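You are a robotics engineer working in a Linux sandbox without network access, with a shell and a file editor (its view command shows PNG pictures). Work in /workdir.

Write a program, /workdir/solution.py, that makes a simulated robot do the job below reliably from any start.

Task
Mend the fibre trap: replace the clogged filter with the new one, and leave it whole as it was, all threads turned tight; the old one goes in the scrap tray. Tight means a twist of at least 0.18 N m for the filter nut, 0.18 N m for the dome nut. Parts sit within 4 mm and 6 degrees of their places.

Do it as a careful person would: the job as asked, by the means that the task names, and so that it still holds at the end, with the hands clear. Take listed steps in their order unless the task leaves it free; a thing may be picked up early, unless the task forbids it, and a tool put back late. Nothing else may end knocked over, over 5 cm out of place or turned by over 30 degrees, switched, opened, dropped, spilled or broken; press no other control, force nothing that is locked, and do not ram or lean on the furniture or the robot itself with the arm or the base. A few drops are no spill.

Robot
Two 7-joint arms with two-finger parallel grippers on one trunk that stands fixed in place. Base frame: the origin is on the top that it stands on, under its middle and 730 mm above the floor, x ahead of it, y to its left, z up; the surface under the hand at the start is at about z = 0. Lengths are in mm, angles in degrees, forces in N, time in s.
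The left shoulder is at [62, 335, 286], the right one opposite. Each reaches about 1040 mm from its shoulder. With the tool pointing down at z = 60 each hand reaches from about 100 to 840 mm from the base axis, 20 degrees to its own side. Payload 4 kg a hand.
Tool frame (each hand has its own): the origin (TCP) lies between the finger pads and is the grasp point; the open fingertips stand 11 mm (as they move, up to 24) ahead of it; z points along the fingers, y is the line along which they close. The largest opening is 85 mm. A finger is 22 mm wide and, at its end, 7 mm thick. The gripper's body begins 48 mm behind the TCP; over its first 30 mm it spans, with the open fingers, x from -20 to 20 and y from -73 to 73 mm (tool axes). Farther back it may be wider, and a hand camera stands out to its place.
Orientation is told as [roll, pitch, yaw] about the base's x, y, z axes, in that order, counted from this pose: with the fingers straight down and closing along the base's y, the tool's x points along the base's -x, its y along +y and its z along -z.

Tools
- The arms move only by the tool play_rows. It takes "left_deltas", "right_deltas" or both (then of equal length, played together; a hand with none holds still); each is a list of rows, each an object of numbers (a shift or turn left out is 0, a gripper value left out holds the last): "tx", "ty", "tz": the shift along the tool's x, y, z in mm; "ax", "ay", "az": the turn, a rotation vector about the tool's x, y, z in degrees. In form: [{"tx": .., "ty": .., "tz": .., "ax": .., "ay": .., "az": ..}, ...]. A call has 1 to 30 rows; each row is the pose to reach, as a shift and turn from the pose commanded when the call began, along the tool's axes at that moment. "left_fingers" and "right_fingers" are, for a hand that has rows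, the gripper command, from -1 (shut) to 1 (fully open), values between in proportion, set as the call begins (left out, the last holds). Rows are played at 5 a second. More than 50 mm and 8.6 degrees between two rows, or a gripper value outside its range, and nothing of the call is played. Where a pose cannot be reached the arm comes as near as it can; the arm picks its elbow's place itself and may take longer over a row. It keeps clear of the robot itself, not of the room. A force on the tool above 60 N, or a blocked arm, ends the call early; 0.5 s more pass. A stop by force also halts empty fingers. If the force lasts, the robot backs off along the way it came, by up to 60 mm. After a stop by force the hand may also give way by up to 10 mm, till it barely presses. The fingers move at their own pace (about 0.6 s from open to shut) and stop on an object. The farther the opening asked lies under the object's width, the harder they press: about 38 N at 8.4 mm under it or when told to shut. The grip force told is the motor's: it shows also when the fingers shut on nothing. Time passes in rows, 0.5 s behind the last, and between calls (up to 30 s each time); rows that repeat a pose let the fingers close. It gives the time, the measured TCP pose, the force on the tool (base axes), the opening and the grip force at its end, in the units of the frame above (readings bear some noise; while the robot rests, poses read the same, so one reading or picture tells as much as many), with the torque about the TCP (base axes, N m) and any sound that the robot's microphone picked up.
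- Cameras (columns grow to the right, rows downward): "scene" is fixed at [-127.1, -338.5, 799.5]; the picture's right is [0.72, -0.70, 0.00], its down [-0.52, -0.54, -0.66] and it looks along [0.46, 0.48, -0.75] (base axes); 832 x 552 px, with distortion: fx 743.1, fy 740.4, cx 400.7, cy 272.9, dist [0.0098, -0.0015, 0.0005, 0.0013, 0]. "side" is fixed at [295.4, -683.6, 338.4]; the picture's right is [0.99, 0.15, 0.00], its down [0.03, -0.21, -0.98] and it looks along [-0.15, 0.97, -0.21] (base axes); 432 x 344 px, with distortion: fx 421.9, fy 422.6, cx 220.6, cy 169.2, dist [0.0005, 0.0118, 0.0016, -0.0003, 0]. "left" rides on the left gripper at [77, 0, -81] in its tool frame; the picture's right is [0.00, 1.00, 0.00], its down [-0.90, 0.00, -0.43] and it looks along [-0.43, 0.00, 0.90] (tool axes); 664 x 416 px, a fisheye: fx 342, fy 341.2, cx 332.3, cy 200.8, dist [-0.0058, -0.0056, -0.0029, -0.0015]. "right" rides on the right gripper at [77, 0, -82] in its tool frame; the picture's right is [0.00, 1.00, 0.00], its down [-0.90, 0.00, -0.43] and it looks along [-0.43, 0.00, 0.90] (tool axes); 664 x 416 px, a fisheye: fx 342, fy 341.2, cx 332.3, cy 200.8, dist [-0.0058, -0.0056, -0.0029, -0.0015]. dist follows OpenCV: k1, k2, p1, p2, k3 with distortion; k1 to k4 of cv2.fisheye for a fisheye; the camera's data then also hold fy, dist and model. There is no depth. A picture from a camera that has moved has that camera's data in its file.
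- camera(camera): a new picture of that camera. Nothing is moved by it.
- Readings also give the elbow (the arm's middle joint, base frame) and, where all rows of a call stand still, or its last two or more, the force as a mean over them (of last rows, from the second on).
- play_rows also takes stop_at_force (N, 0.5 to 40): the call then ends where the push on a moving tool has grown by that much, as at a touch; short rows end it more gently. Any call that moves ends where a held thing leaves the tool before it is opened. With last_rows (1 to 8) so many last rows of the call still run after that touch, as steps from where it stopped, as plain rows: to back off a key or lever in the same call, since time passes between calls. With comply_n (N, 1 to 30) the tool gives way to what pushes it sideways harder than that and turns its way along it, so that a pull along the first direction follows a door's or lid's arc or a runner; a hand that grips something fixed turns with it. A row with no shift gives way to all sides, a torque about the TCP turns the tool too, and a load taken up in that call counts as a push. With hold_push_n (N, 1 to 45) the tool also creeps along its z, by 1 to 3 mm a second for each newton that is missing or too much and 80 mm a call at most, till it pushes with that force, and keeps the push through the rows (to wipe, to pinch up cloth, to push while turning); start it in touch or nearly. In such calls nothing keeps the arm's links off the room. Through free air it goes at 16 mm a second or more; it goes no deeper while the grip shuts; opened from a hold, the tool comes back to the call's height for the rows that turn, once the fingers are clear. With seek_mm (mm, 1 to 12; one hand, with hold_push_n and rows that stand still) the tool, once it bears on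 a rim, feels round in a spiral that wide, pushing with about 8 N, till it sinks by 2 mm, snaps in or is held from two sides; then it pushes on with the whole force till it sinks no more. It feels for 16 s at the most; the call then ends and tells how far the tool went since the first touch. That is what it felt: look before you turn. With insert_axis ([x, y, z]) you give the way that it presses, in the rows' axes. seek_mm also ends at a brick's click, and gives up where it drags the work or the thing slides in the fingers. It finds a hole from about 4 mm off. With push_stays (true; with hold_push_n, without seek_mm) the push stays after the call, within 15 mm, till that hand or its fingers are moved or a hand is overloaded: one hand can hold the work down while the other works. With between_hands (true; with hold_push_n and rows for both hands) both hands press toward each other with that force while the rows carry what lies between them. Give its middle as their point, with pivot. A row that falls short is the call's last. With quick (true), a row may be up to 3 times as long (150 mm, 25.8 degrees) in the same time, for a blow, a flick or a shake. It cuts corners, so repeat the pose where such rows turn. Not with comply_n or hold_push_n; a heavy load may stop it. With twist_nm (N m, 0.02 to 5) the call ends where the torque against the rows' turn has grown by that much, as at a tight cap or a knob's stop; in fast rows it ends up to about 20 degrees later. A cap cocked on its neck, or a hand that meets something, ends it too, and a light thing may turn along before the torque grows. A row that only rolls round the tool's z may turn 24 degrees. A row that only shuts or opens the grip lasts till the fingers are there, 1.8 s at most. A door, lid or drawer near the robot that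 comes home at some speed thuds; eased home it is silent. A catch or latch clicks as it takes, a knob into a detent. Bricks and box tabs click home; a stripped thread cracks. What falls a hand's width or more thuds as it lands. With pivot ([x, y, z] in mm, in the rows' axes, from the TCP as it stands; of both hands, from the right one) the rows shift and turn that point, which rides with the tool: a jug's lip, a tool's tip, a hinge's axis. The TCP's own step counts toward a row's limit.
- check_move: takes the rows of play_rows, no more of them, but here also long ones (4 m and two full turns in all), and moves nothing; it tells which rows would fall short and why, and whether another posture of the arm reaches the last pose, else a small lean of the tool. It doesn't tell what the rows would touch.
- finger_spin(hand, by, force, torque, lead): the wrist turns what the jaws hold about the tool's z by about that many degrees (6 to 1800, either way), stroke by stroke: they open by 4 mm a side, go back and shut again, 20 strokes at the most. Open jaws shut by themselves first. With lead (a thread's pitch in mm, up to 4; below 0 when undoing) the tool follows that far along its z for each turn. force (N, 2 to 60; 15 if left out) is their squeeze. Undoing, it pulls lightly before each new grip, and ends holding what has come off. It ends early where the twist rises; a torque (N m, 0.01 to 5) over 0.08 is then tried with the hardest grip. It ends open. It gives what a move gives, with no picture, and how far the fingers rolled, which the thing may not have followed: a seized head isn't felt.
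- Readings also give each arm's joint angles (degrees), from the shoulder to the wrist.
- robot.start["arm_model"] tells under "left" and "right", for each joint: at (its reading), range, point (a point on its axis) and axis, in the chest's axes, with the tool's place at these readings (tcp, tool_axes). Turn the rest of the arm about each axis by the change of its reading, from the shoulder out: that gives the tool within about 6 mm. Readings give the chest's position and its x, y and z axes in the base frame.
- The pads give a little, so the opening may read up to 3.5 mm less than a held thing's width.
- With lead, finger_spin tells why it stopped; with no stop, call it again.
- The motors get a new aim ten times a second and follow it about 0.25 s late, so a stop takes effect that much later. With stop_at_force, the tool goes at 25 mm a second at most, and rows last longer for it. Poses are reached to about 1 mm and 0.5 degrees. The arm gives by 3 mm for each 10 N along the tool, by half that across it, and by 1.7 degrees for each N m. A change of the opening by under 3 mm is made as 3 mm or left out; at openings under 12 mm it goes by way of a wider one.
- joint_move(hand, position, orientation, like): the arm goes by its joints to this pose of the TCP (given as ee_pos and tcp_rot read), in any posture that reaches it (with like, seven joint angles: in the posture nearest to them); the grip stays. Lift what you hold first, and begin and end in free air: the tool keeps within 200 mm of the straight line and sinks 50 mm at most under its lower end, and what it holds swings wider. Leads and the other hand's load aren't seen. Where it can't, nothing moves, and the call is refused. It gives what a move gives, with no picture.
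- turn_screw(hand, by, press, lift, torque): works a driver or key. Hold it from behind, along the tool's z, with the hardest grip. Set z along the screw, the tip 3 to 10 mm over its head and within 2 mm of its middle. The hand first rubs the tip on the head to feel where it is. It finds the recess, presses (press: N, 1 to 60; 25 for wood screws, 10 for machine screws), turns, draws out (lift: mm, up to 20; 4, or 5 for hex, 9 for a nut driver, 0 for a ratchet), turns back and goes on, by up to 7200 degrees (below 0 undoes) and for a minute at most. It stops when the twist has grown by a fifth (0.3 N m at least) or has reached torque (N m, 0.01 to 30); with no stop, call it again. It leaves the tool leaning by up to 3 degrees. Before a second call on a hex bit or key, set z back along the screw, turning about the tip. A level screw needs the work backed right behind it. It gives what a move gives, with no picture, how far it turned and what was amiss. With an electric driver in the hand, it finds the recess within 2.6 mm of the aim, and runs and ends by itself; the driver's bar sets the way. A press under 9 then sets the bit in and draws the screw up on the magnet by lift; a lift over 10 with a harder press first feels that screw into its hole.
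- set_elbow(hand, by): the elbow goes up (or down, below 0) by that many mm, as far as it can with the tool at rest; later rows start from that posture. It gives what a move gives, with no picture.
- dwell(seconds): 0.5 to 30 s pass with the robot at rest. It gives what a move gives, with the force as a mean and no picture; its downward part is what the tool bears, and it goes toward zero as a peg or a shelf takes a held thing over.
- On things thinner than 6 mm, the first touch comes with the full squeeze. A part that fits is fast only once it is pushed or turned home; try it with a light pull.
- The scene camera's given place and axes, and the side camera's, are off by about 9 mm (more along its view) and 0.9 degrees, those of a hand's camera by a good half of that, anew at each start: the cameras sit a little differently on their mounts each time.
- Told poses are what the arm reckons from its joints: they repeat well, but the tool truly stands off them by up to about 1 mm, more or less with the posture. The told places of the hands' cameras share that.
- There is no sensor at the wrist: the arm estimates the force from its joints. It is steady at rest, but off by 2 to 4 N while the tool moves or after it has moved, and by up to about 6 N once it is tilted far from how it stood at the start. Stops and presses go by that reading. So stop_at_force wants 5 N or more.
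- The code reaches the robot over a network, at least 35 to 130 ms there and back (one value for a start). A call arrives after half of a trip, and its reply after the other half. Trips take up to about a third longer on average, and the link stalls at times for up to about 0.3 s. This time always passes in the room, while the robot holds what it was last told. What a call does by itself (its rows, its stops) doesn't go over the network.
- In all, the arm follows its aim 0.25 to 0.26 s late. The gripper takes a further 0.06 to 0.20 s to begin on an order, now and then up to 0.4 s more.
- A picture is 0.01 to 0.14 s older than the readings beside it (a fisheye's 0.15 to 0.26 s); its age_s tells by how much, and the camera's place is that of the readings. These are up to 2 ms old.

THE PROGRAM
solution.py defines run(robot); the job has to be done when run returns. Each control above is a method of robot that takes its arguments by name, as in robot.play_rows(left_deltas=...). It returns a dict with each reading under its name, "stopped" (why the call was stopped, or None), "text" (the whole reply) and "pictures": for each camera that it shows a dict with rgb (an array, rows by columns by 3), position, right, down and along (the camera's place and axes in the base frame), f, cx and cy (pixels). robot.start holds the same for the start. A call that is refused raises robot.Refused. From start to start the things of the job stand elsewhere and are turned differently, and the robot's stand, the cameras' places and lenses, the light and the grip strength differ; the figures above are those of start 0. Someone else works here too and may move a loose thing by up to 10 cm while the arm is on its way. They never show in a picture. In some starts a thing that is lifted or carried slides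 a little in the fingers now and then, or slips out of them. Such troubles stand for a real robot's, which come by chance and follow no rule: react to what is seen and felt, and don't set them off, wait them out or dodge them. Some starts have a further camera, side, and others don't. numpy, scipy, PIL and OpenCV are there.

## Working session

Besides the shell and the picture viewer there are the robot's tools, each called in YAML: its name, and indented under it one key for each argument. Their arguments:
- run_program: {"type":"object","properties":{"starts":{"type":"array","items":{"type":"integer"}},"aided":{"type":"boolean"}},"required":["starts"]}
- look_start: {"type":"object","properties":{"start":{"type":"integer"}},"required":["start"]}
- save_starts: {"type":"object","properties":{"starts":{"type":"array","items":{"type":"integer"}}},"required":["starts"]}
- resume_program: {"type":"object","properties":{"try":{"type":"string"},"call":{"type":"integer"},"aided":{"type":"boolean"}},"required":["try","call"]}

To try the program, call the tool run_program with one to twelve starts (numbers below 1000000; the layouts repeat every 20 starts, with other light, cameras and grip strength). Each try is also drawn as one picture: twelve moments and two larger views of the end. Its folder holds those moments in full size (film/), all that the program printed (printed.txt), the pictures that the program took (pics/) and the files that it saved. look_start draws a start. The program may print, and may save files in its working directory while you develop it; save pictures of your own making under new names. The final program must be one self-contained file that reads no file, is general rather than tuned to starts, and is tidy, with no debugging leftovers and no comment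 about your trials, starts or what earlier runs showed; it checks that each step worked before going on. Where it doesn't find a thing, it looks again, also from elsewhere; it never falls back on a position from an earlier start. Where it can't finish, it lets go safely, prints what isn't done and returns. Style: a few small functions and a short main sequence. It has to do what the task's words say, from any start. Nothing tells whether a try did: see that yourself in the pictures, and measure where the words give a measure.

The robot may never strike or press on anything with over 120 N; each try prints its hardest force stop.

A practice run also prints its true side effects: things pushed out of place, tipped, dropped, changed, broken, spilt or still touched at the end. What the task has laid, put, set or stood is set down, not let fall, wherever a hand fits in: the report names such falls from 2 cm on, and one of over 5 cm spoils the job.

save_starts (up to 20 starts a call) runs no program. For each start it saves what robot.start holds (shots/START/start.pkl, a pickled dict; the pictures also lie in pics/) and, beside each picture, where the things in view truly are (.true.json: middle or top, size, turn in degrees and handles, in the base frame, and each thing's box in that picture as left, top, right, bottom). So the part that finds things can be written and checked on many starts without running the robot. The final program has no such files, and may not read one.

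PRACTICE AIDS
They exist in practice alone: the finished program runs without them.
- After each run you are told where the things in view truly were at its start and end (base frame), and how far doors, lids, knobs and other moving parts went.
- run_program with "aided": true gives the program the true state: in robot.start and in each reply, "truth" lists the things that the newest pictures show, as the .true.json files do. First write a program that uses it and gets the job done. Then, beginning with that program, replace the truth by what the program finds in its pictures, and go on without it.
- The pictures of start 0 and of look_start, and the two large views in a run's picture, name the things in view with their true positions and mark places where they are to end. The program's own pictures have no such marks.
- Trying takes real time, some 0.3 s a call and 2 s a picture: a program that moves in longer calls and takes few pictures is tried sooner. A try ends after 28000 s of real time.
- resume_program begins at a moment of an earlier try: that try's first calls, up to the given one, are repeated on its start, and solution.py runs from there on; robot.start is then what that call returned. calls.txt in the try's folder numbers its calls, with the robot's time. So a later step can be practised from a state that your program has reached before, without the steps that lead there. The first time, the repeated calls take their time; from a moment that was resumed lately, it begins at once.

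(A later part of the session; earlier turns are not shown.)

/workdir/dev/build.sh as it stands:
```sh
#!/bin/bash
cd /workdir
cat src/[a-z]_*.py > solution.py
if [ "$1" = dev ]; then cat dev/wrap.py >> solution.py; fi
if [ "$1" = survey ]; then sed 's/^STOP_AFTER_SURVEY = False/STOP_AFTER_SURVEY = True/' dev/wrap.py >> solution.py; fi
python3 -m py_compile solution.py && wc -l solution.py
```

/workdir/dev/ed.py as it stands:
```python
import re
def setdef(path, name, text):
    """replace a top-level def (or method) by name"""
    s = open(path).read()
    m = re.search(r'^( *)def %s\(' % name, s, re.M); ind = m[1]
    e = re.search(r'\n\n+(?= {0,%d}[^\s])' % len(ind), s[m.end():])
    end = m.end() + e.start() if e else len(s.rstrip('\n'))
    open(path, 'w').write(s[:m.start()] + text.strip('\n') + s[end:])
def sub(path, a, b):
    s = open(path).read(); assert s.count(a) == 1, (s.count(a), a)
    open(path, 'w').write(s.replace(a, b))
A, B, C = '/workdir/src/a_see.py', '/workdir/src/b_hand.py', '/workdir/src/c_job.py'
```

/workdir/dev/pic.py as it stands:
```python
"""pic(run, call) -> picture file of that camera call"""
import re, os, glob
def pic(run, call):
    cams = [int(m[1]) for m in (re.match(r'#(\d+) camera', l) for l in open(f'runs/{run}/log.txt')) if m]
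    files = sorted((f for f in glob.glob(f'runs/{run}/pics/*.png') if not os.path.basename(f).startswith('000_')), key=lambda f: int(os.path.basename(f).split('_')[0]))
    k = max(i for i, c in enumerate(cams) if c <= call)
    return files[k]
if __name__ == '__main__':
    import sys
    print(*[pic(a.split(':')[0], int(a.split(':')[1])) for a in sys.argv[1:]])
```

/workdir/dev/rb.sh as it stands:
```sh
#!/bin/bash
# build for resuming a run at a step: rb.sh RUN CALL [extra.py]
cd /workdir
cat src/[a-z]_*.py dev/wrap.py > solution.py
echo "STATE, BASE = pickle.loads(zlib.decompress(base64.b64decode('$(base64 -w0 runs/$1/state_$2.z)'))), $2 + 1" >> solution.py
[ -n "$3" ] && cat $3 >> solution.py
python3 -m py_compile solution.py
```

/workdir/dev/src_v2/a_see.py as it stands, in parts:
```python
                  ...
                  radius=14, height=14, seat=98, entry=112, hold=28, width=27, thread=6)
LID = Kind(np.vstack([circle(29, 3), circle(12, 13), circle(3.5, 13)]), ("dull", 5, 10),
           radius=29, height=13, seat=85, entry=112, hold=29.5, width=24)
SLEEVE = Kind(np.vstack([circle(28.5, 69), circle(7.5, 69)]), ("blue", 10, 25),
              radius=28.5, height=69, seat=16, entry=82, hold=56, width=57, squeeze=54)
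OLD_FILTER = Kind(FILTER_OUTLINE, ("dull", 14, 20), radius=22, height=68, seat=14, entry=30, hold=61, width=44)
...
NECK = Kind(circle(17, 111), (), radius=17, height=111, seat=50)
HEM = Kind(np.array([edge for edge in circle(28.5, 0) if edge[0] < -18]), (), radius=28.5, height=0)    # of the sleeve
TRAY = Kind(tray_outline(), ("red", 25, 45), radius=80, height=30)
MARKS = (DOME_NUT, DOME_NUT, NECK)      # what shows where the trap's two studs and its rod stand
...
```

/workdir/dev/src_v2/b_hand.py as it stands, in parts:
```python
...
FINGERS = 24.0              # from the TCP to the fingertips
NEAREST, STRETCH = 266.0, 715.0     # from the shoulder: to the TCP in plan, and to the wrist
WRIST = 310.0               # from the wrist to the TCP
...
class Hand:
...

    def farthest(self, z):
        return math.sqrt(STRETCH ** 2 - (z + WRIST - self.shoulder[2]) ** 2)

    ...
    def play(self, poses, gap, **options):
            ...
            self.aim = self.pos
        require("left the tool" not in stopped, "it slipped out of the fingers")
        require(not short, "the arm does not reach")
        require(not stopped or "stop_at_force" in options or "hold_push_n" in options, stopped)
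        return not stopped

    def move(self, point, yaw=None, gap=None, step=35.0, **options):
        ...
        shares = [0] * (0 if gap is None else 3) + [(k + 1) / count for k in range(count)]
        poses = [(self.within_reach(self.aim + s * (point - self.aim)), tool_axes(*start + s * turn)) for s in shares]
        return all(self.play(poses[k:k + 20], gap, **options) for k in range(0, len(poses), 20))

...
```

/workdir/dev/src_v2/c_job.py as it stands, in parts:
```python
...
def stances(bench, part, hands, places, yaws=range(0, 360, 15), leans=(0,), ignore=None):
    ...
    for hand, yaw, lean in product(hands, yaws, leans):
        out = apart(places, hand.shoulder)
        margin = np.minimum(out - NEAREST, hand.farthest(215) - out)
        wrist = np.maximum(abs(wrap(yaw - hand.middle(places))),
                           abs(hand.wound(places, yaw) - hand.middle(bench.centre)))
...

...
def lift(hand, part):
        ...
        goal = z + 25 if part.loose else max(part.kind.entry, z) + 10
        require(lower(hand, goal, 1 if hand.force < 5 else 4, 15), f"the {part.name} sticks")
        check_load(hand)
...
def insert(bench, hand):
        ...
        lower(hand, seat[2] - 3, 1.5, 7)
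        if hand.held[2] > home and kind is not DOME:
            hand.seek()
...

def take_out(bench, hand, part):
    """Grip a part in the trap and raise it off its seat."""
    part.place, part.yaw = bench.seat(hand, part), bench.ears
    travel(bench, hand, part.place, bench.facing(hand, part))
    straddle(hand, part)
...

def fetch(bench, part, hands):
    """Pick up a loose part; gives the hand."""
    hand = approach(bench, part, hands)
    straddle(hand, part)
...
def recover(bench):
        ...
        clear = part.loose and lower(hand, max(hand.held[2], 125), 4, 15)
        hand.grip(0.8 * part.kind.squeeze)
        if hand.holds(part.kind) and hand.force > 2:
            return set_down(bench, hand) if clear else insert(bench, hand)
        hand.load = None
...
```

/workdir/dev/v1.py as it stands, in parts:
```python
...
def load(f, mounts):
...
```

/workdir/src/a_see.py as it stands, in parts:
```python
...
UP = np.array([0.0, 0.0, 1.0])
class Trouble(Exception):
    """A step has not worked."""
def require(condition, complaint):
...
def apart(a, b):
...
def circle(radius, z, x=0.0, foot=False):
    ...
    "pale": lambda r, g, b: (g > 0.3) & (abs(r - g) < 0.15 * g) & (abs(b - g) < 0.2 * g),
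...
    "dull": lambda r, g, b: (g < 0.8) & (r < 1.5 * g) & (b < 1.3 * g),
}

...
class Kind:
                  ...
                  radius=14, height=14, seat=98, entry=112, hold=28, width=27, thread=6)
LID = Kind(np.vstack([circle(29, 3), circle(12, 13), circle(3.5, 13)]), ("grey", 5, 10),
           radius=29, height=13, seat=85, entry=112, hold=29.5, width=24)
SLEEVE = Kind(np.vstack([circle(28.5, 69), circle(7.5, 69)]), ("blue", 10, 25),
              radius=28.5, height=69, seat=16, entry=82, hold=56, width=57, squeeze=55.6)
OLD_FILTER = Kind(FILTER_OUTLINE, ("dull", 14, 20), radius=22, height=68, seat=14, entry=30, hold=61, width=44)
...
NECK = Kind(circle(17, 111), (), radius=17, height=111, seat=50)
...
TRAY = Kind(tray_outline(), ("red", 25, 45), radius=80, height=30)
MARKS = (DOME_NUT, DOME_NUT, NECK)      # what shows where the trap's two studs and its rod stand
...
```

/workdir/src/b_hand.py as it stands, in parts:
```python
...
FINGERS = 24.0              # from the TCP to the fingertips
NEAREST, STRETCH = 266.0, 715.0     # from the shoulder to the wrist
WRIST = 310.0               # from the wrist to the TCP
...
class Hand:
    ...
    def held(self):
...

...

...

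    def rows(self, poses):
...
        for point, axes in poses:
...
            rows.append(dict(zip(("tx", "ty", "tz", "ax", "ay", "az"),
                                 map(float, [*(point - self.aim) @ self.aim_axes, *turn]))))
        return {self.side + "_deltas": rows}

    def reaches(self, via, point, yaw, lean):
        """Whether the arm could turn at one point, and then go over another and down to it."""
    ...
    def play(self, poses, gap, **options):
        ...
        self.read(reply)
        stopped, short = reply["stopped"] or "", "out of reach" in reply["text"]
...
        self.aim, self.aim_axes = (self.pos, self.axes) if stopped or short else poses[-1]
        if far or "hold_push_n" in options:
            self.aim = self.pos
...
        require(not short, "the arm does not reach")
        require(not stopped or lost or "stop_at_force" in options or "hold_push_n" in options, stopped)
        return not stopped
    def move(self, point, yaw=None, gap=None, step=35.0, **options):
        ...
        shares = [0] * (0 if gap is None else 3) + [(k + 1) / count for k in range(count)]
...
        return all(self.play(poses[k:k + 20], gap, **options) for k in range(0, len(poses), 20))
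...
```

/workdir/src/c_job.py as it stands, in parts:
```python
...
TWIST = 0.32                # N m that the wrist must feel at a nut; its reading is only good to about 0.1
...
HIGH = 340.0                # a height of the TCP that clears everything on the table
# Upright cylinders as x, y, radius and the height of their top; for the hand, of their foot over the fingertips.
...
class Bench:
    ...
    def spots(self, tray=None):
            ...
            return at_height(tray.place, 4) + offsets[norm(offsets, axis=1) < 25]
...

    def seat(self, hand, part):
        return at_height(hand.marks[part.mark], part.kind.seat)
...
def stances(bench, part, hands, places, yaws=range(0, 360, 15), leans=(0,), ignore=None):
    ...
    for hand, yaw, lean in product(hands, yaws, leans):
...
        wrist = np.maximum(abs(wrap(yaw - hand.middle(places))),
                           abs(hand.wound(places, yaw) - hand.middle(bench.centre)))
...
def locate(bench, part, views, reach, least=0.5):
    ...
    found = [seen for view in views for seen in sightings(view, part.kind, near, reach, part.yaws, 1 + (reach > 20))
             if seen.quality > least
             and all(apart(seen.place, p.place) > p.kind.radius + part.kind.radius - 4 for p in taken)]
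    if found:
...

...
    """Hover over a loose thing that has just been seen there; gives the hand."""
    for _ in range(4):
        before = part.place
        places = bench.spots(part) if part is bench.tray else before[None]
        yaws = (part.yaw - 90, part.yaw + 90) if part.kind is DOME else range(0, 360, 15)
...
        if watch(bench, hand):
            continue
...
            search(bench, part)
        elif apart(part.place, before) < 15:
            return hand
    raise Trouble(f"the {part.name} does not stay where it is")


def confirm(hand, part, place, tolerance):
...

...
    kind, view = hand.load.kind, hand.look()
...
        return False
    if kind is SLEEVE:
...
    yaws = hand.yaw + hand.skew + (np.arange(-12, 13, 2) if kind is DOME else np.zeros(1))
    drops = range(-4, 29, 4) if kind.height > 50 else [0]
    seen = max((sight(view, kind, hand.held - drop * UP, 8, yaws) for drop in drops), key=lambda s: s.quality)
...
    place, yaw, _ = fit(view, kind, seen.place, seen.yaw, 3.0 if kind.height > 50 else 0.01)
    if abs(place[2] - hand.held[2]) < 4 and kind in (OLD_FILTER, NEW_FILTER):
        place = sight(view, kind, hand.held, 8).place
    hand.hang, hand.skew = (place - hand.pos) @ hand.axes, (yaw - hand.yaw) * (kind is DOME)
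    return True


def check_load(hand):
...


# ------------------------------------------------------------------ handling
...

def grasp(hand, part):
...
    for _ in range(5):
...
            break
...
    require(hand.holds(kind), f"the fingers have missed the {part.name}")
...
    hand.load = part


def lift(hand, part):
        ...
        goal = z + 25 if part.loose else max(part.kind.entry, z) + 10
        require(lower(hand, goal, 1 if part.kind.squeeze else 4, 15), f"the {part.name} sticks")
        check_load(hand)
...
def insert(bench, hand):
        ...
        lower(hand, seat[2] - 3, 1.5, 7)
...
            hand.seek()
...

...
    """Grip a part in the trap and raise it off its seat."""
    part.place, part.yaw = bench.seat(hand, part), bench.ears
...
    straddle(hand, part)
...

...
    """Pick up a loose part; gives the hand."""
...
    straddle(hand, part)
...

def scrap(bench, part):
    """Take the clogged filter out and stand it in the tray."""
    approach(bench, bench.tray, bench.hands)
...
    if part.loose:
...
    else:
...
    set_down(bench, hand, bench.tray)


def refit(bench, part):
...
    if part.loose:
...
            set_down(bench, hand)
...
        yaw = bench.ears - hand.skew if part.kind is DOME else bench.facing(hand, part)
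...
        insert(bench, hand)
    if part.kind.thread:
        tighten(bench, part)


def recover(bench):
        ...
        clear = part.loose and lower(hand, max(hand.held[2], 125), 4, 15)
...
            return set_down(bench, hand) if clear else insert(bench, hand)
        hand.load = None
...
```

```bash
cd /workdir && cp -r src dev/src_v2 && python3 - <<'E'
import sys; sys.path.insert(0,'dev')
from ed import *
sub(A, '''    "dull": lambda r, g, b: (g < 0.8) & (r < 1.5 * g) & (b < 1.3 * g),
''', '''    "grey": lambda r, g, b: (g < 1.1) & (abs(r - g) < 0.2 * g + 0.02) & (abs(b - g) < 0.2 * g + 0.02),
    "dull": lambda r, g, b: (g < 0.8) & (r < 1.5 * g) & (b < 1.3 * g),
''')
sub(A, 'circle(3.5, 13)]), ("dull", 5, 10)', 'circle(3.5, 13)]), ("grey", 5, 10)')
sub(A, 'squeeze=54)', 'squeeze=55.6)')
sub(A, '''HEM = Kind(np.array([edge for edge in circle(28.5, 0) if edge[0] < -18]), (), radius=28.5, height=0)    # of the sleeve
''', '''HEM = Kind(np.array([e for e in circle(28.5, 0) if e[0] < -18]), (), radius=28.5, height=0)     # the sleeve's foot
''')
setdef(B, 'farthest', '''
    def reach(self, points, axes):
        """For poses of the tool: the way in plan from the shoulder to the wrist, and the longest that it can be."""
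        wrist = points - WRIST * axes[:, 2] - self.shoulder
        return wrist * [1, 1, 0], np.sqrt(STRETCH ** 2 - wrist[..., 2] ** 2)
''')
setdef(B, 'within_reach', '''
    def within_reach(self, point, axes):
        way, longest = self.reach(point, axes)
        return point + way * (np.clip(norm(way), NEAREST, longest) / norm(way) - 1), axes
''')
sub(B, '# from the shoulder: to the TCP in plan, and to the wrist', '# from the shoulder to the wrist')
sub(B, "poses = [(self.within_reach(self.aim + s * (point - self.aim)), tool_axes(*start + s * turn)) for s in shares]",
       "poses = [self.within_reach(self.aim + s * (point - self.aim), tool_axes(*start + s * turn)) for s in shares]")
setdef(B, 'rows', '''
    def rows(self, poses):
        rows, turn = [], np.zeros(3)
        for point, axes in poses:
            short = Rotation.from_matrix(self.aim_axes.T @ axes).as_rotvec(degrees=True)
            turn = short if norm(short - turn) < 180 else short * (1 - 360 / norm(short))
            rows.append(dict(zip(("tx", "ty", "tz", "ax", "ay", "az"),
                                 map(float, [*(point - self.aim) @ self.aim_axes, *turn]))))
        return {self.side + "_deltas": rows}
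''')
sub(B, '''        stopped, short = reply["stopped"] or "", "out of reach" in reply["text"]
        far = norm(poses[-1][0] - self.aim) > 25
''', '''        stopped, short = reply["stopped"] or "", "out of reach" in reply["text"]
        lost, far = "left the tool" in stopped, norm(poses[-1][0] - self.aim) > 25
''')
sub(B, '''        require("left the tool" not in stopped, "it slipped out of the fingers")
''', '''        require(not (lost and self.load), "it slipped out of the fingers")
''')
sub(B, 'require(not stopped or "stop_at_force" in options', 'require(not stopped or lost or "stop_at_force" in options')
sub(C, '''HIGH = 340.0 ''', '''LEANS = (0, -20, 20)        # of a hand that can't get at a thing upright
HIGH = 340.0 ''')
sub(C, '''        return np.array(list(product(np.arange(70, self.centre[0] + 75, 10),
                                     self.centre[1] + np.arange(-330, 331, 10), [0])))
''', '''        return np.array(list(product(np.arange(70, self.centre[0] + 75, 10), np.arange(-270, 271, 10), [0.0])))
''')
sub(C, '''        out = apart(places, hand.shoulder)
        margin = np.minimum(out - NEAREST, hand.farthest(215) - out)
''', '''        way, longest = hand.reach(places + 215 * UP, tool_axes(0, lean, yaw))
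        margin = np.minimum(norm(way, axis=1) - NEAREST, longest - norm(way, axis=1))
''')
setdef(C, 'approach', '''
def approach(bench, part, hands, leans=LEANS):
    """Hover over a loose thing that has just been seen there; gives the hand."""
    for _ in range(4):
        before = part.place
        places = bench.spots(part) if part is bench.tray else before[None]
        yaws = (part.yaw - 90, part.yaw + 90) if part.kind is DOME else range(0, 360, 15)
        hand, _, _ = go_to_best(bench, part, stances(bench, part, hands, places, yaws, leans))
        if watch(bench, hand):
            continue
        views = [hand.look()]
        if not (locate(bench, part, views, 115) or locate(bench, part, views, 8, 0.35)):
            search(bench, part)
        elif apart(part.place, before) < 15:
            return hand
    raise Trouble(f"the {part.name} does not stay where it is")
''')
setdef(C, 'check_load', '''
def carries(hand):
    """Whether the part is still in the fingers. Notes how it hangs there now; a tall one may have slid far."""
    kind, view = hand.load.kind, hand.look()
    if not hand.holds(kind):
        return False
    if kind is SLEEVE:
        oval = [1, hand.gap / kind.width, 1, 1, 1, 1, 1]
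        kind = replace(kind, outline=np.vstack([kind.outline, HEM.outline]) * oval)
    yaws = hand.yaw + hand.skew + (np.arange(-12, 13, 2) if kind is DOME else np.zeros(1))
    drops = range(-4, 29, 4) if kind.height > 50 else [0]
    seen = max((sight(view, kind, hand.held - drop * UP, 8, yaws) for drop in drops), key=lambda s: s.quality)
    if seen.quality < 0.35:
        return hand.force > 2
    place, yaw, _ = fit(view, kind, seen.place, seen.yaw, 3.0 if kind.height > 50 else 0.01)
    if abs(place[2] - hand.held[2]) < 4 and kind in (OLD_FILTER, NEW_FILTER):
        place = sight(view, kind, hand.held, 8).place
    hand.hang, hand.skew = (place - hand.pos) @ hand.axes, (yaw - hand.yaw) * (kind is DOME)
    return True


def check_load(hand):
    require(carries(hand), "it slipped out of the fingers")
''')
setdef(C, 'grasp', '''
def grasp(hand, part):
    """Shut the fingers on a part. They may overrun, so a soft one is gripped anew till it is held yet still round."""
    kind, ask = part.kind, part.kind.squeeze
    hand.grip(ask)
    for _ in range(5):
        if hand.gap > kind.squeeze - 0.6 and hand.force > 0.3:
            break
        ask += 0.3 * (kind.squeeze - hand.gap)
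        hand.grip(kind.width + 4)
        hand.grip(ask)
    require(hand.holds(kind), f"the fingers have missed the {part.name}")
    hand.hang, hand.skew = (part.place - hand.pos) @ hand.axes, (part.yaw - hand.yaw) * (kind is DOME)
    hand.load = part
''')
sub(C, '1 if hand.force < 5 else 4, 15)', '1 if part.kind.squeeze else 4, 15)')
sub(C, 'if hand.held[2] > home and kind is not DOME:', 'if hand.held[2] > home and kind not in (DOME, SLEEVE):')
sub(C, 'def take_out(bench, hand, part):', 'def take_out(bench, hand, part, lean=0):')
sub(C, 'travel(bench, hand, part.place, bench.facing(hand, part))', 'travel(bench, hand, part.place, bench.facing(hand, part), lean)')
sub(C, '''def fetch(bench, part, hands):
    """Pick up a loose part; gives the hand."""
    hand = approach(bench, part, hands)''', '''def fetch(bench, part, hands, leans):
    """Pick up a loose part; gives the hand."""
    hand = approach(bench, part, hands, leans)''')
setdef(C, 'scrap', '''
def scrap(bench, part):
    """Take the clogged filter out and stand it in the tray."""
    approach(bench, bench.tray, bench.hands)
    spots = bench.spots(bench.tray)
    hand, _, _, lean = stances(bench, part, bench.hands, spots, leans=LEANS[:2], ignore=bench.tray)[0]
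    if part.loose:
        fetch(bench, part, [hand], [lean])
    else:
        take_out(bench, hand, part, lean)
    set_down(bench, hand, bench.tray)
''')
setdef(C, 'refit', '''
def refit(bench, part):
    """Put a part on the trap, and tighten it if it is a nut. One that stands awkwardly is first moved to a free spot."""
    if part.loose:
        hand = fetch(bench, part, bench.hands, LEANS)
        if hand.lean:
            set_down(bench, hand)
            hand = fetch(bench, part, bench.hands, [0])
        yaw = bench.ears - hand.skew if part.kind is DOME else bench.facing(hand, part)
        travel(bench, hand, bench.seat(hand, part), yaw)
        insert(bench, hand)
    if part.kind.thread:
        tighten(bench, part)
''')
sub(C, '''        hand.grip(0.8 * part.kind.squeeze)
        if hand.holds(part.kind) and hand.force > 2:
''', '''        if carries(hand):
''')
sub(C, '"""Put a part on the trap, and tighten it if it is a nut. One that stands awkwardly is first moved to a free spot."""', '"""Put a part on the trap, and tighten it if it is a nut. One that is hard to get at first goes to a free spot."""')
E
awk 'length > 120 {print FILENAME": "FNR": "length}' src/*.py; dev/build.sh dev; grep -h "<< go_to_best" runs/045_*/log.txt runs/038_*/log.txt | grep -v ' 0\]\] =\| 0\] \[' | cut -c1-160 | head -20; head -30 dev/z5.py
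```

```text
1188 solution.py
<< go_to_best . left dome nut [[right [310.   140.09   0.  ] 240 0.00]] = [right [310.   140.09   0.  ] 240] cpu 0.0
<< go_to_best . right dome nut [[left [ 100.   -149.91    0.  ] 150 0.00]] = [left [ 100.   -149.91    0.  ] 150] cpu 0.0
<< go_to_best . dome [[right [150.   180.09   0.  ] 150 0.00]] = [right [150.   180.09   0.  ] 150] cpu 0.0
<< go_to_best . filter nut [[left [ 290.   -229.91    0.  ] 345 0.00]] = [left [ 290.   -229.91    0.  ] 345] cpu 0.0
<< go_to_best . lid [[left [ 150.   -189.91    0.  ] 180 0.00]] = [left [ 150.   -189.91    0.  ] 180] cpu 0.0
<< go_to_best . sleeve [[right [250.   200.09   0.  ] 195 0.00]] = [right [250.   200.09   0.  ] 195] cpu 0.0
<< go_to_best . clogged filter [[left [372.52 250.93   4.  ] 165 0.00]] = [left [372.52 250.93   4.  ] 165] cpu 0.0
<< go_to_best . new filter [[left [ 165.71 -266.5    -0.  ] 225 -20]] = [left [ 165.71 -266.5    -0.  ] 225] cpu 0.0
<< go_to_best . sleeve [[right [237.3 -19.5   0. ] 210 -20]] = [right [237.3 -19.5   0. ] 210] cpu 0.0
<< go_to_best . sleeve [[right [237.3 -19.5   0. ] 210 -20]] = [right [237.3 -19.5   0. ] 210] cpu 0.0
<< go_to_best . sleeve [[right [237.3 -19.5   0. ] 210 -20]] = [right [237.3 -19.5   0. ] 210] cpu 0.0
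<< go_to_best . sleeve [[left [260.37  10.51   0.  ] 240 -20]] = [left [260.37  10.51   0.  ] 240] cpu 0.0
<< go_to_best . sleeve [[right [260.37  10.51   0.  ] 240 -20]] = [right [260.37  10.51   0.  ] 240] cpu 0.0
<< go_to_best . left dome nut [[right [120.  151.2   0. ] 210 0.00]] = [right [120.  151.2   0. ] 210] cpu 0.0
<< go_to_best . right dome nut [[left [ 100.  -118.8    0. ] 90 0.00]] = [left [ 100.  -118.8    0. ] 90] cpu 0.0
<< go_to_best . dome [[left [ 250.  -238.8    0. ] 240 0.00]] = [left [ 250.  -238.8    0. ] 240] cpu 0.0
<< go_to_best . filter nut [[right [160.  181.2   0. ] 210 0.00]] = [right [160.  181.2   0. ] 210] cpu 0.0
<< go_to_best . lid [[right [ 70.  171.2   0. ] 150 0.00]] = [right [ 70.  171.2   0. ] 150] cpu 0.0
<< go_to_best . sleeve [[right [120.  101.2   0. ] 210 0.00]] = [right [120.  101.2   0. ] 210] cpu 0.0
<< go_to_best . clogged filter [[right [265.44 232.92   4.  ] 240 0.00]] = [right [265.44 232.92   4.  ] 240] cpu 0.0
def free_lid(hand, lid):
    log('>> free_lid')
    def check():
        require(lower(hand, LID.seat + 22, 3, 15), "the lid sticks")
        place = at_height(hand.marks[2], SLEEVE.seat)
        seen = sight(hand.look(), BRIM, place, 3, [hand.yaw])
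        z = [t for t in SPY.truth if t['name'] == 'foam sleeve'][0]['foot_top_z'][0]
        log('CHECK', SPY.n, hand.side, 'z', z, 'q %.2f off %.1f' % (seen.quality, apart(seen.place, place)), place, hand.yaw)
        return z < 20
    if check(): return
    for height, angle in 3 * [(6, 5), (6, 7), (14, 7), (14, 8)]:
        require(lower(hand, LID.seat + height, 3, 15), "the lid sticks")
        log('ROCK', height, angle)
        hand.rock(angle)
        if check(): return
    raise Trouble("the sleeve clings to the lid")
```

```bash
cd /workdir && python3 - <<'E'
import sys; sys.path.insert(0,'dev')
from ed import *
sub(C, '''             if seen.quality > least
''', '''             if seen.quality > least and apart(seen.place, bench.centre) > 68
''')
E
cat > dev/v2.py <<'E'
import sys, re, os, glob, json, pickle
import numpy as np
from multiprocessing import Pool
src = ''.join(open(f).read() for f in sorted(glob.glob('/workdir/src/[a-z]_*.py')))
exec(src)
class R: start = {s + k: v for s in ('left', 'right') for k, v in {'_ee_pos': [0, 0, 0], '_tcp_rot': [0, 0, 0], '_finger_gap': 0, '_grasp_force': 0, '_ft_torque': [0, 0, 0], '_joint angles': [0] * 7}.items()}
def obst(b, part, ignore=None):
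    o = cylinders(TRAP_SHAPE, b.centre, b.ears) + [(a, 75, math.inf) for a in (0 * UP, *(h.shoulder for h in b.hands))]
    return o + [c for p in b.others(part) if p is not ignore for c in cylinders(p.shape, p.place, p.yaw)]
def one(run):
    sv = pickle.load(open(run + '/survey.pkl', 'rb'))
    b = Bench(R); b.centre, b.ears, b.open_table = sv['centre'], sv['ears'], sv['open'].astype(float)
    b.tray.place, b.tray.yaw = sv['tray']; b.new_filter.place = sv['new']; b.hand = b.hands[1]
    _, place, yaw, _ = stances(b, b.dome, b.hands, b.spots())[0]
    b.dome_room = cylinders(b.dome.shape, place, yaw + 90)
    out = []
    for part in b.covers:
        hands = [wrench_hand(b, part)] if part.kind is DOME_NUT else b.hands
        h, place, yaw, _ = stances(b, part, hands, b.spots())[0]
        c = crowding(b, part, place[None], yaw, 0, obst(b, part))[0]
        b.hand = h; part.loose, part.place, part.yaw = True, place, yaw + 90
        out.append('%s(%d,%d)%.2f' % (h.side[0], place[0], place[1], c))
    h, place, yaw, lean = stances(b, b.old_filter, b.hands, b.spots(b.tray), leans=LEANS[:2], ignore=b.tray)[0]
    out.append('tray %s %d' % (h.side[0], lean))
    for part in (b.new_filter, *reversed(b.covers)):
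        yaws = (part.yaw - 90, part.yaw + 90) if part.kind is DOME else range(0, 360, 15)
        h, place, yaw, lean = stances(b, part, b.hands, part.place[None], yaws, LEANS)[0]
        out.append('%s%.1f%s' % (h.side[0], crowding(b, part, place[None], yaw, lean, obst(b, part))[0], '/%d' % lean if lean else ''))
        part.loose = False; b.hand = h
    return '%2d ' % (int(run.split('start')[1]) % 20) + ' '.join(out)
if __name__ == '__main__':
    runs = {int(r.split('start')[1].split('/')[0]) % 20: r[:-11] for r in sorted(glob.glob('runs/*/survey.pkl'))}
    for o in Pool(8).map(one, [runs[k] for k in sorted(runs)]): print(o)
E
time python3 dev/v2.py
```

```text
 0 r(230,230)0.13 l(300,200)1.21 l(150,-170)0.25 r(90,150)0.35 r(160,200)0.88 r(210,270)1.35 tray l 0 l0.7 r1.3 r0.9 r0.4 l0.2 r1.3 r0.1
 1 r(310,140)0.66 l(100,-150)0.30 r(150,180)0.28 r(250,200)0.89 l(290,-230)0.76 l(150,-190)0.86 tray l 0 l1.2 l0.6 l0.4 r0.9 r0.3 l0.3 r0.7
 2 r(90,150)0.34 l(180,-180)0.24 l(310,-170)0.26 l(70,-170)0.66 r(130,180)1.89 l(130,-170)1.83 tray r 0 l1.6 l0.9 r1.9 l0.5 l0.3 l0.2 r0.3
 3 r(250,260)0.13 l(360,270)0.04 r(110,140)0.44 l(250,-250)0.30 l(120,-120)0.73 l(310,-260)0.62 tray r 0 l0.9 l0.6 l0.4 l0.3 r0.4 l0.0 r0.1
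 4 r(120,150)0.17 l(100,-120)1.69 l(240,-240)0.36 r(70,160)0.83 r(160,180)1.66 r(120,100)2.05 tray r 0 l1.0 r2.0 r1.7 r0.8 l0.3 l1.2 r0.2
 5 r(230,230)0.12 l(280,-180)0.30 l(100,-170)0.65 r(90,150)0.35 r(160,200)0.86 r(280,210)0.89 tray l 0 l1.4 r0.9 r0.9 r0.3 l0.5 l0.3 r0.1
 6 r(310,100)0.46 l(290,-250)0.17 r(150,140)0.20 l(220,-270)0.40 r(200,230)1.64 l(180,-230)1.82 tray r 0 l0.6 l1.8 r1.6 l0.4 r0.2 l0.2 r0.5
 7 r(70,160)0.62 l(100,-150)0.30 r(210,190)0.31 l(230,-200)0.42 l(300,-230)0.71 l(150,-190)0.73 tray l 0 l2.3 l0.6 l0.6 l0.3 r0.3 l0.3 r0.6
 8 r(350,110)0.29 l(130,-140)0.33 r(150,130)0.14 l(240,-250)0.25 l(330,-250)0.37 l(180,-210)0.71 tray r 0 l3.6/-20 l0.7 l0.4 l0.3 r0.1 l0.3 r0.3
 9 r(80,150)0.48 l(90,-160)0.37 l(310,-170)0.33 l(200,-200)1.41 l(140,-200)2.45 l(110,-110)2.25 tray r 0 l2.3 l1.2 l2.0 l0.8 l0.3 l0.3 r0.5
10 r(270,250)0.08 l(80,-160)0.52 r(190,160)0.08 l(200,-260)1.29 r(210,270)1.65 r(290,200)1.34 tray l 0 l1.4 r1.3 r1.7 l0.8 r0.1 l0.5 r0.1
11 r(230,220)0.12 l(180,-120)0.02 r(150,120)0.12 l(240,-170)0.10 l(100,-150)0.24 l(170,-50)0.34 tray l 0 l0.2 l0.3 l0.2 l0.1 r0.1 l0.0 r0.1
12 r(100,140)0.31 l(290,-230)0.14 l(140,-170)0.31 l(240,-230)0.72 r(360,-250)0.63 r(150,90)0.74 tray r 0 r0.2 r0.7 r0.3 l0.7 l0.3 l0.1 r0.3
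13 r(110,160)0.63 l(310,-140)0.51 l(160,-180)0.19 l(310,-190)0.96 r(70,180)1.97 r(150,190)1.78 tray r 0 r4.6/-20 r1.8 r1.9 l1.0 l0.2 l0.5 r0.4
14 r(90,150)0.35 l(100,-150)0.39 l(260,-190)0.29 r(210,220)0.38 r(140,190)1.19 l(130,-110)1.59 tray l 0 l26.7/20 l1.6 r1.2 r0.4 l0.3 l0.3 r0.3
15 r(90,150)0.34 l(110,-140)0.22 l(310,-180)0.33 r(210,210)0.44 r(140,190)1.19 r(300,190)1.09 tray r 0 l1.0 r1.1 r1.2 r0.4 l0.3 l0.2 r0.3
16 r(390,160)0.17 l(160,-130)0.03 r(160,120)0.07 l(220,-200)0.07 l(90,-150)0.40 l(170,-60)0.47 tray r 0 l0.2 l0.5 l0.4 l0.1 r0.1 l0.0 l0.2
17 r(360,-180)0.10 l(250,-180)0.20 r(110,140)0.38 r(200,210)0.60 l(70,-160)0.58 l(310,-150)0.65 tray r 0 l0.1 l0.6 l0.5 r0.6 r0.4 l0.1 l0.1
18 r(120,140)0.14 l(340,-170)0.16 l(140,-140)0.22 l(290,-190)0.60 r(70,170)0.85 r(360,210)0.91 tray r 0 l2.0 r0.9 r0.8 l0.4 l0.2 l0.1 r0.1
19 r(150,130)0.07 l(290,-130)0.22 l(170,-110)0.05 r(190,200)0.23 r(250,260)0.18 r(90,150)0.42 tray l 0 r2.7 r0.4 r0.2 r0.2 l0.0 l0.2 r0.1
real	0m28.243s
user	0m54.820s
sys	0m0.270s
```

```bash
cd /workdir && grep -h "<< go_to_best" runs/045_start94/log.txt | cut -c1-110; python3 dev/mont.py $(python3 dev/pic.py 045_start94:$(grep -A14 "STEP refit new" runs/045_start94/log.txt | grep -m1 camera | sed 's/#//; s/ .*//')) -c 1; python3 - <<'E'
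import sys; sys.path.insert(0,'/workdir/dev')
from v2 import *
sv = pickle.load(open('runs/045_start94/survey.pkl', 'rb'))
print(sv['new'], sv['centre'])
import cv2
o = sv['open']; im = cv2.applyColorMap(np.clip(o.astype(float)*2,0,255).astype(np.uint8), cv2.COLORMAP_JET)
p = sv['new'] - sv['centre'] + 520
cv2.circle(im, (int(p[0]), int(p[1])), 22, (255,255,255), 2)
cv2.imwrite('dev/m1.png', im[::-1][150:950,200:900])
E
```

```text
<< go_to_best . left dome nut [[right [ 90.   150.87   0.  ] 210 0.00]] = [right [ 90.   150.87   0.  ] 210] c
<< go_to_best . right dome nut [[left [ 100.   -149.13    0.  ] 15 0.00]] = [left [ 100.   -149.13    0.  ] 15
<< go_to_best . dome [[left [ 260.   -189.13    0.  ] 240 0.00]] = [left [ 260.   -189.13    0.  ] 240] cpu 0.
<< go_to_best . filter nut [[right [210.   220.87   0.  ] 255 0.00]] = [right [210.   220.87   0.  ] 255] cpu 
<< go_to_best . lid [[right [140.   190.87   0.  ] 180 0.00]] = [right [140.   190.87   0.  ] 180] cpu 0.0
<< go_to_best . sleeve [[left [ 130.   -109.13    0.  ] 75 0.00]] = [left [ 130.   -109.13    0.  ] 75] cpu 0.
<< go_to_best . scrap tray [[left [342.68 293.89   4.  ] 180 0]] = [left [342.68 293.89   4.  ] 180] cpu 0.0
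<< go_to_best . clogged filter [[left [342.32 294.71   4.  ] 180 0.00]] = [left [342.32 294.71   4.  ] 180] cp
<< go_to_best . new filter [[left [ 161.98 -261.16   -0.  ] 30 20]] = [left [ 161.98 -261.16   -0.  ] 30] cpu 
<< go_to_best . sleeve [[left [ 129.36 -110.59   -0.  ] 75 0]] = [left [ 129.36 -110.59   -0.  ] 75] cpu 0.0
<< go_to_best . lid [[right [137.99 191.74   0.  ] 180 0]] = [right [137.99 191.74   0.  ] 180] cpu 0.0
<< go_to_best . filter nut [[right [210.02 223.66   0.  ] 240 0]] = [right [210.02 223.66   0.  ] 240] cpu 0.0
<< go_to_best . dome [[left [ 260.12 -189.93   -0.  ] 240.08 0]] = [left [ 260.12 -189.93   -0.  ] 240.08] cpu
<< go_to_best . right dome nut [[left [ 101.35 -149.78   -0.  ] 15 0]] = [left [ 101.35 -149.78   -0.  ] 15] c
<< go_to_best . left dome nut [[right [ 88.02 151.16   0.  ] 210 0]] = [right [ 88.02 151.16   0.  ] 210] cpu 
[ 1.61979107e+02 -2.61163631e+02 -1.57138105e-05] [236.37958009  30.86840227   0.        ]
```

View /workdir/dev/m.png

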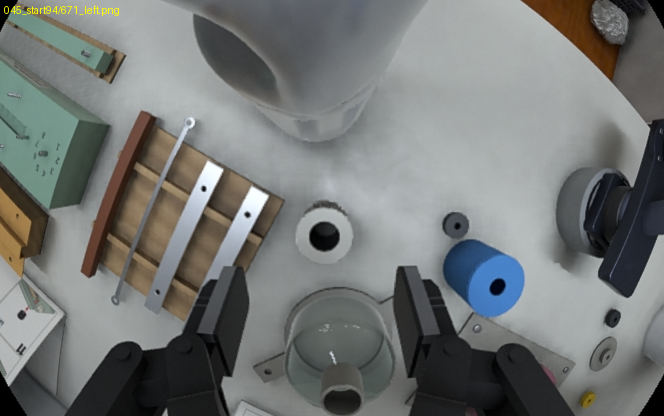

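View /workdir/dev/m1.png

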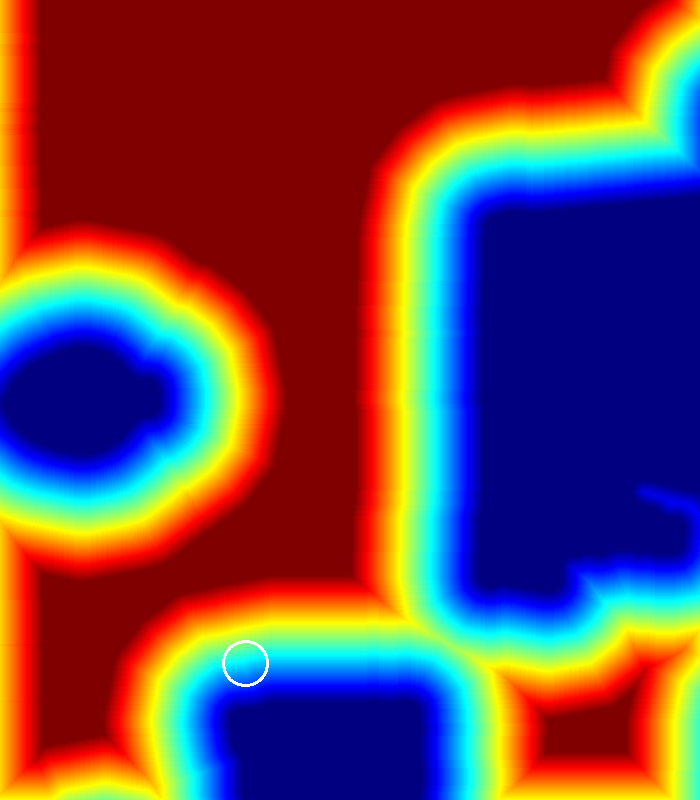

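```bash
cd /workdir && echo 'LEANS = (-20,)' > dev/w8.py && dev/rb.sh 045_start93 659 dev/w8.py
```

```text
(no output)
```

resume_program:
  try: "045_start93"
  call: 659
  aided: true

```text
start 93: the program ran to its end; ended at 3163 s after 1027 calls; force stops 0; side effects: none; picture: runs/047_start93/film.png
truly, at the start (base frame, mm): new filter middle [92.0, 63.0, 34.0], turned 32.0 degrees; foam sleeve middle [237.0, 30.0, 51.0], turned -90.0 degrees; filter lid middle [237.0, 30.0, 92.0], turned -90.0 degrees; trap dome middle [237.0, 30.0, 106.0], turned -90.0 degrees; filter nut middle [237.0, 30.0, 105.0], turned -90.0 degrees; dome nut middle [237.0, 118.0, 63.0], turned -90.0 degrees; dome nut middle [237.0, -58.0, 63.0], turned -90.0 degrees; scrap tray top [251.0, 265.0, 4.0], turned 50.0 degrees; fibre trap leaflet middle [490.0, -47.0, 133.0], turned -81.0 degrees; scrap tray middle [251.0, 265.0, 15.0], turned 50.0 degrees
truly, at the end (base frame, mm): new filter middle [237.0, 30.0, 48.0], turned 67.0 degrees; foam sleeve middle [237.0, 31.0, 51.0], turned -135.0 degrees; filter lid middle [237.0, 30.0, 91.0], turned 96.0 degrees; trap dome middle [238.0, 29.0, 106.0], turned -90.0 degrees; filter nut middle [237.0, 30.0, 105.0], turned 63.0 degrees; dome nut middle [237.0, 118.0, 63.0], turned -137.0 degrees; dome nut middle [237.0, -58.0, 63.0], turned -41.0 degrees; clogged filter middle [252.0, 261.0, 38.0], turned -99.0 degrees
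refit: the filter nut is not where it should be
refit: the filter nut is not where it should be
The trap is mended.
calls 1026 t 3163.4 cpu 47
```

```bash
cd /workdir; grep "^!!\|== STEP\|<< go_to_best\|   load\|confirm\|fall short" runs/047_start93/log.txt | cut -c1-150 | sed 's/ cpu.*//; s/<< go_to_best . //; s/\[\[\(.*\)\]\] =.*/\1/' | head -90
```

```text
== STEP refit sleeve @660
sleeve right [ 70.07 170.12   0.  ] 165 -20
   see SLEEVE confirm r 8 [ 69.52 170.1   -0.  ] yaw 0.0 q 0.79 d [-1.02 -0.08 -0.  ] err [ 0.52 -0.9  -0.  ] tyaw 134.0 tilt 0
   load sleeve hang [12.47  0.24 58.05] skew 0.00 share 0.72 gap 56.0 err [ 0.68  0.44 -0.37] tyaw 134.0 tilt 0
sleeve right [ 70. 120.   0.] 225 -20
   load sleeve hang [12.28  0.71 59.31] skew 0.00 share 0.72 gap 56.0 err [ 0.91 -0.64  0.99] tyaw -166.0 tilt 1
   see SLEEVE confirm r 8 [ 69.93 120.49  -0.  ] yaw 0.0 q 0.85 d [ 0.69 -0.3  -0.  ] err [ 1.93 -0.51 -0.  ] tyaw -166.0 tilt 0
sleeve right [ 69.93 120.49  -0.  ] 240 0
   see SLEEVE confirm r 8 [ 69.9  120.64  -0.  ] yaw 0.0 q 0.83 d [ 0.15  0.01 -0.  ] err [ 1.9  -0.36 -0.  ] tyaw -166.0 tilt 0
   load sleeve hang [ 0.01  1.07 55.59] skew 0.00 share 0.64 gap 55.2 err [1.9  0.08 0.81] tyaw -165.0 tilt 0
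   load sleeve hang [-0.62  1.22 55.59] skew 0.00 share 0.63 gap 55.2 err [ 1.72 -0.13  1.11] tyaw -135.0 tilt 0
   load sleeve hang [-0.9   1.43 55.76] skew 0.00 share 0.63 gap 55.2 err [1.93 0.29 0.73] tyaw -135.0 tilt 0
   see SLEEVE confirm r 8 [238.2   30.63  16.  ] yaw 0.0 q 0.75 d [-0.27  0.74  0.  ] err [ 1.2  -0.37  0.  ] tyaw -135.0 tilt 0
== STEP refit lid @755
lid right [150.64 189.51   0.  ] 15 -20
   see LID confirm r 8 [151.29 189.94   0.  ] yaw 0.0 q 0.60 d [0.34 0.27 0.  ] err [ 1.29 -0.06  0.  ] tyaw -160.0 tilt 0
   load lid hang [ 1.86 -0.25 32.9 ] skew 0.00 share 0.57 gap 24.0 err [ 3.35  1.06 -0.1 ] tyaw -160.0 tilt 0
lid right [ 70. 120.   0.] 225 -20
   load lid hang [ 4.5   1.63 31.94] skew 0.00 share 0.60 gap 24.0 err [ 0.64 -0.95  0.82] tyaw 50.0 tilt 1
   see LID confirm r 8 [ 69.04 121.7    0.  ] yaw -0.0 q 0.73 d [0.   0.64 0.  ] err [ 1.04 -0.3   0.  ] tyaw 50.0 tilt 0
lid right [ 69.04 121.7    0.  ] 225 0
   see LID confirm r 8 [ 68.87 121.97   0.  ] yaw -0.0 q 0.65 d [-0.75 -0.23  0.  ] err [ 0.87 -0.03  0.  ] tyaw 50.0 tilt 0
   load lid hang [-0.3   0.98 29.1 ] skew 0.00 share 0.55 gap 24.0 err [ 0.85 -0.1   0.  ] tyaw 50.0 tilt 0
   load lid hang [-1.13  1.26 29.1 ] skew 0.00 share 0.60 gap 24.0 err [ 1.01 -0.38  0.5 ] tyaw 95.0 tilt 0
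   load lid hang [-0.19  0.93 29.1 ] skew 0.00 share 0.64 gap 24.0 err [ 0.78  0.66 -0.4 ] tyaw 96.0 tilt 0
   see LID confirm r 8 [238.52  30.01  85.  ] yaw 0.0 q 0.62 d [0.04 0.12 0.  ] err [1.52 0.01 0.  ] tyaw 96.0 tilt 0
== STEP refit filter nut @840
filter nut right [ 280.17 -189.95    0.  ] 225 -20
   see FILTER_NUT confirm r 8 [ 282.64 -190.04    0.  ] yaw 0.0 q 0.78 d [0.19 0.15 0.  ] err [ 1.64 -0.04  0.  ] tyaw 84.0 tilt 0
   load filter nut hang [ 2.7   0.79 31.81] skew 0.00 share 0.68 gap 27.6 err [ 0.71 -0.87  0.3 ] tyaw 83.0 tilt 0
filter nut right [ 70. 120.   0.] 225 -20
   load filter nut hang [ 2.51  1.26 31.88] skew 0.00 share 0.75 gap 27.6 err [ 0.84 -1.    0.5 ] tyaw 83.0 tilt 0
   see FILTER_NUT confirm r 8 [ 69.86 120.74   0.  ] yaw -0.0 q 0.75 d [0.42 0.44 0.  ] err [ 1.86 -0.26  0.  ] tyaw 83.0 tilt 0
filter nut right [ 69.86 120.74   0.  ] 225 0
   see FILTER_NUT confirm r 8 [ 69.56 112.54   0.  ] yaw 0.0 q 0.00 d [ 0.11 -7.9  -0.  ] err [-52.44  50.54   0.  ] tyaw 82.0 tilt 0
!! straddle the filter nut is not where it should be @242
!! refit the filter nut is not where it should be @242
filter nut right [ 69.44 120.44   0.  ] 225 -20
filter nut right [123.15  61.76   0.  ] 285 -20
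   see FILTER_NUT confirm r 8 [122.84  61.74   0.  ] yaw -0.0 q 0.71 d [-0.34 -0.16  0.  ] err [ 0.84 -0.26  0.  ] tyaw 82.0 tilt 0
   load filter nut hang [ 2.82  0.67 30.88] skew 0.00 share 0.62 gap 26.0 err [ 0.64 -0.53  0.  ] tyaw 83.0 tilt 0
filter nut right [ 70. 120.   0.] 225 -20
   load filter nut hang [ 3.26  1.02 30.72] skew 0.00 share 0.71 gap 26.0 err [ 0.8  -0.78 -0.01] tyaw 23.0 tilt 0
   see FILTER_NUT confirm r 8 [ 70.24 121.62   0.  ] yaw -0.0 q 0.74 d [0.72 0.4  0.  ] err [ 1.24 -0.38  0.  ] tyaw 22.0 tilt 0
filter nut right [ 70.24 121.62   0.  ] 225 0
   see FILTER_NUT confirm r 8 [ 69.98 121.47   0.  ] yaw -0.0 q 0.75 d [-0.02  0.01  0.  ] err [ 0.98 -0.53  0.  ] tyaw 22.0 tilt 0
   load filter nut hang [-0.57  1.12 28.29] skew 0.00 share 0.63 gap 26.0 err [ 0.59 -0.45 -0.2 ] tyaw 22.0 tilt 0
   load filter nut hang [-7.16  0.74 28.26] skew 0.00 share 0.63 gap 25.6 err [ 1.09 -6.41 -6.09] tyaw 67.0 tilt 0
   load filter nut hang [-6.99  0.99 28.26] skew 0.00 share 0.62 gap 25.6 err [ 1.14 -6.84 -5.99] tyaw 67.0 tilt 0
   see FILTER_NUT confirm r 8 [237.8   21.74 104.  ] yaw 0.0 q -0.00 d [-0.68 -8.16 -0.  ] err [-113.2   -77.26  104.  ] tyaw -149.0 tilt 0
!! insert the filter nut is not where it should be @355
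!! refit the filter nut is not where it should be @355
filter nut right [238.24  30.06 104.  ] 180 -20
filter nut right [351.54  98.68   0.  ] 315 -20
   see FILTER_NUT confirm r 8 [352.68  98.44   0.  ] yaw 0.0 q 0.72 d [0.26 0.26 0.  ] err [ 1.68 -0.56  0.  ] tyaw -149.0 tilt 0
   load filter nut hang [ 1.94  0.66 31.46] skew 0.00 share 0.67 gap 27.2 err [ 2.12 -0.67 -0.1 ] tyaw -150.0 tilt 0
filter nut right [ 70. 120.   0.] 225 -20
   load filter nut hang [ 3.59  0.67 30.86] skew 0.00 share 0.73 gap 27.2 err [ 1.17 -0.61  0.18] tyaw 121.0 tilt 0
   see FILTER_NUT confirm r 8 [ 70.79 120.46   0.  ] yaw -0.0 q 0.76 d [ 0.62 -0.04  0.  ] err [ 1.79 -0.54  0.  ] tyaw 120.0 tilt 0
filter nut right [ 70.79 120.46   0.  ] 225 0
   see FILTER_NUT confirm r 8 [ 70.57 120.1    0.  ] yaw -0.0 q 0.74 d [-0.61 -0.25  0.  ] err [ 1.57 -0.9   0.  ] tyaw 120.0 tilt 0
   load filter nut hang [-0.58  1.39 27.9 ] skew 0.00 share 0.67 gap 26.8 err [ 1.41 -0.52 -0.3 ] tyaw 119.0 tilt 0
   load filter nut hang [-0.82  1.   27.9 ] skew 0.00 share 0.74 gap 26.8 err [1.25 0.13 0.5 ] tyaw 164.0 tilt 0
   load filter nut hang [-1.65  0.84 27.9 ] skew 0.00 share 0.75 gap 26.8 err [ 1.49 -1.   -0.4 ] tyaw 164.0 tilt 0
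   see FILTER_NUT confirm r 8 [237.82  29.25 104.  ] yaw -0.0 q 0.71 d [-0.66 -0.65  0.  ] err [ 0.82 -0.75  0.  ] tyaw 158.0 tilt 0
   see FILTER_NUT confirm r 8 [238.25  29.62  98.  ] yaw -0.0 q 0.71 d [-0.23 -0.28  0.  ] err [ 1.25 -0.38  0.  ] tyaw 63.0 tilt 0
== STEP refit dome @1180
dome [[left [ 160.59 -180.79    0.  ] -119.36 -20] [right [ 160.59 -180.79    0.  ] -119.36 -20] [left [ 160.59 -180.79    0.  ] -299.
   see DOME confirm r 8 [ 160.81 -180.42   -0.  ] yaw -209.3 q 0.67 d [-0.32  0.08 -0.  ] err [-0.19  0.58 -0.  ] tyaw -29.0 tilt 0
   load dome hang [ 29.44   0.03 106.48] skew -90.05 share 0.70 gap 34.0 err [-0.32 -0.26 -0.22] tyaw -29.0 tilt 0
dome left [ 160. -190.    0.] 240 -20
   load dome hang [ 29.65   0.09 106.7 ] skew -90.04 share 0.75 gap 34.0 err [-0.97 -0.04 -0.21] tyaw -30.0 tilt 0
   see DOME confirm r 8 [ 159.56 -189.49   -0.  ] yaw -209.9 q 0.65 d [ 0.08  0.34 -0.  ] err [-0.44  0.51 -0.  ] tyaw -30.0 tilt 0
dome left [ 159.56 -189.49   -0.  ] -119.91 0] [left [ 159.56 -189.49   -0.  ] -299.91 0
   see DOME confirm r 8 [ 159.33 -189.51    0.  ] yaw -209.9 q 0.68 d [-0.2  -0.44  0.  ] err [-0.67  0.49  0.  ] tyaw -30.0 tilt 0
   load dome hang [ -0.11  -0.16 108.54] skew -89.72 share 0.73 gap 34.0 err [-0.66  0.23 -0.44] tyaw -30.0 tilt 0
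   load dome hang [  0.08  -0.25 107.99] skew -89.80 share 0.76 gap 34.0 err [-0.42 -0.15  0.81] tyaw -90.0 tilt 0
   load dome hang [ -0.16  -0.34 108.06] skew -89.80 share 0.75 gap 34.0 err [-0.16  0.64  0.54] tyaw -90.0 tilt 0
   see DOME confirm r 8 [237.54  29.24  50.  ] yaw -269.9 q 0.63 d [ 0.46 -1.03 -0.  ] err [-0.46  0.24 -0.  ] tyaw -90.0 tilt 0
== STEP refit right dome nut @1285
right dome nut left [ 310.61 -150.16    0.  ] 105 -20
   see DOME_NUT confirm r 8 [ 309.96 -149.57    0.  ] yaw -0.0 q 0.68 d [-1.08  0.96  0.  ] err [-1.04  1.43  0.  ] tyaw 7.0 tilt 0
   load right dome nut hang [ 3.09 -0.25 31.36] skew 0.00 share 0.60 gap 25.6 err [-0.09  0.81 -0.4 ] tyaw 7.0 tilt 0
right dome nut left [ 310. -140.    0.] 90 -20
   load right dome nut hang [ 3.22 -0.28 31.31] skew 0.00 share 0.67 gap 25.6 err [-0.53  1.24  0.19] tyaw -9.0 tilt 0
   see DOME_NUT confirm r 8 [ 309.33 -140.17    0.  ] yaw 0.0 q 0.70 d [ 0.03 -0.36  0.  ] err [-0.67  0.83  0.  ] tyaw -9.0 tilt 0
right dome nut left [ 309.33 -140.17    0.  ] 105 0
   see DOME_NUT confirm r 8 [ 309.25 -139.77    0.  ] yaw -0.0 q 0.70 d [-0.72  0.7   0.  ] err [-0.75  1.23  0.  ] tyaw -9.0 tilt 0
   load right dome nut hang [ 0.28 -0.48 28.4 ] skew 0.00 share 0.64 gap 24.0 err [ 0.18  0.77 -0.3 ] tyaw -9.0 tilt 0
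   load right dome nut hang [ 0.36  0.09 28.4 ] skew 0.00 share 0.68 gap 24.0 err [-0.64  0.89 -0.4 ] tyaw -24.0 tilt 0
```

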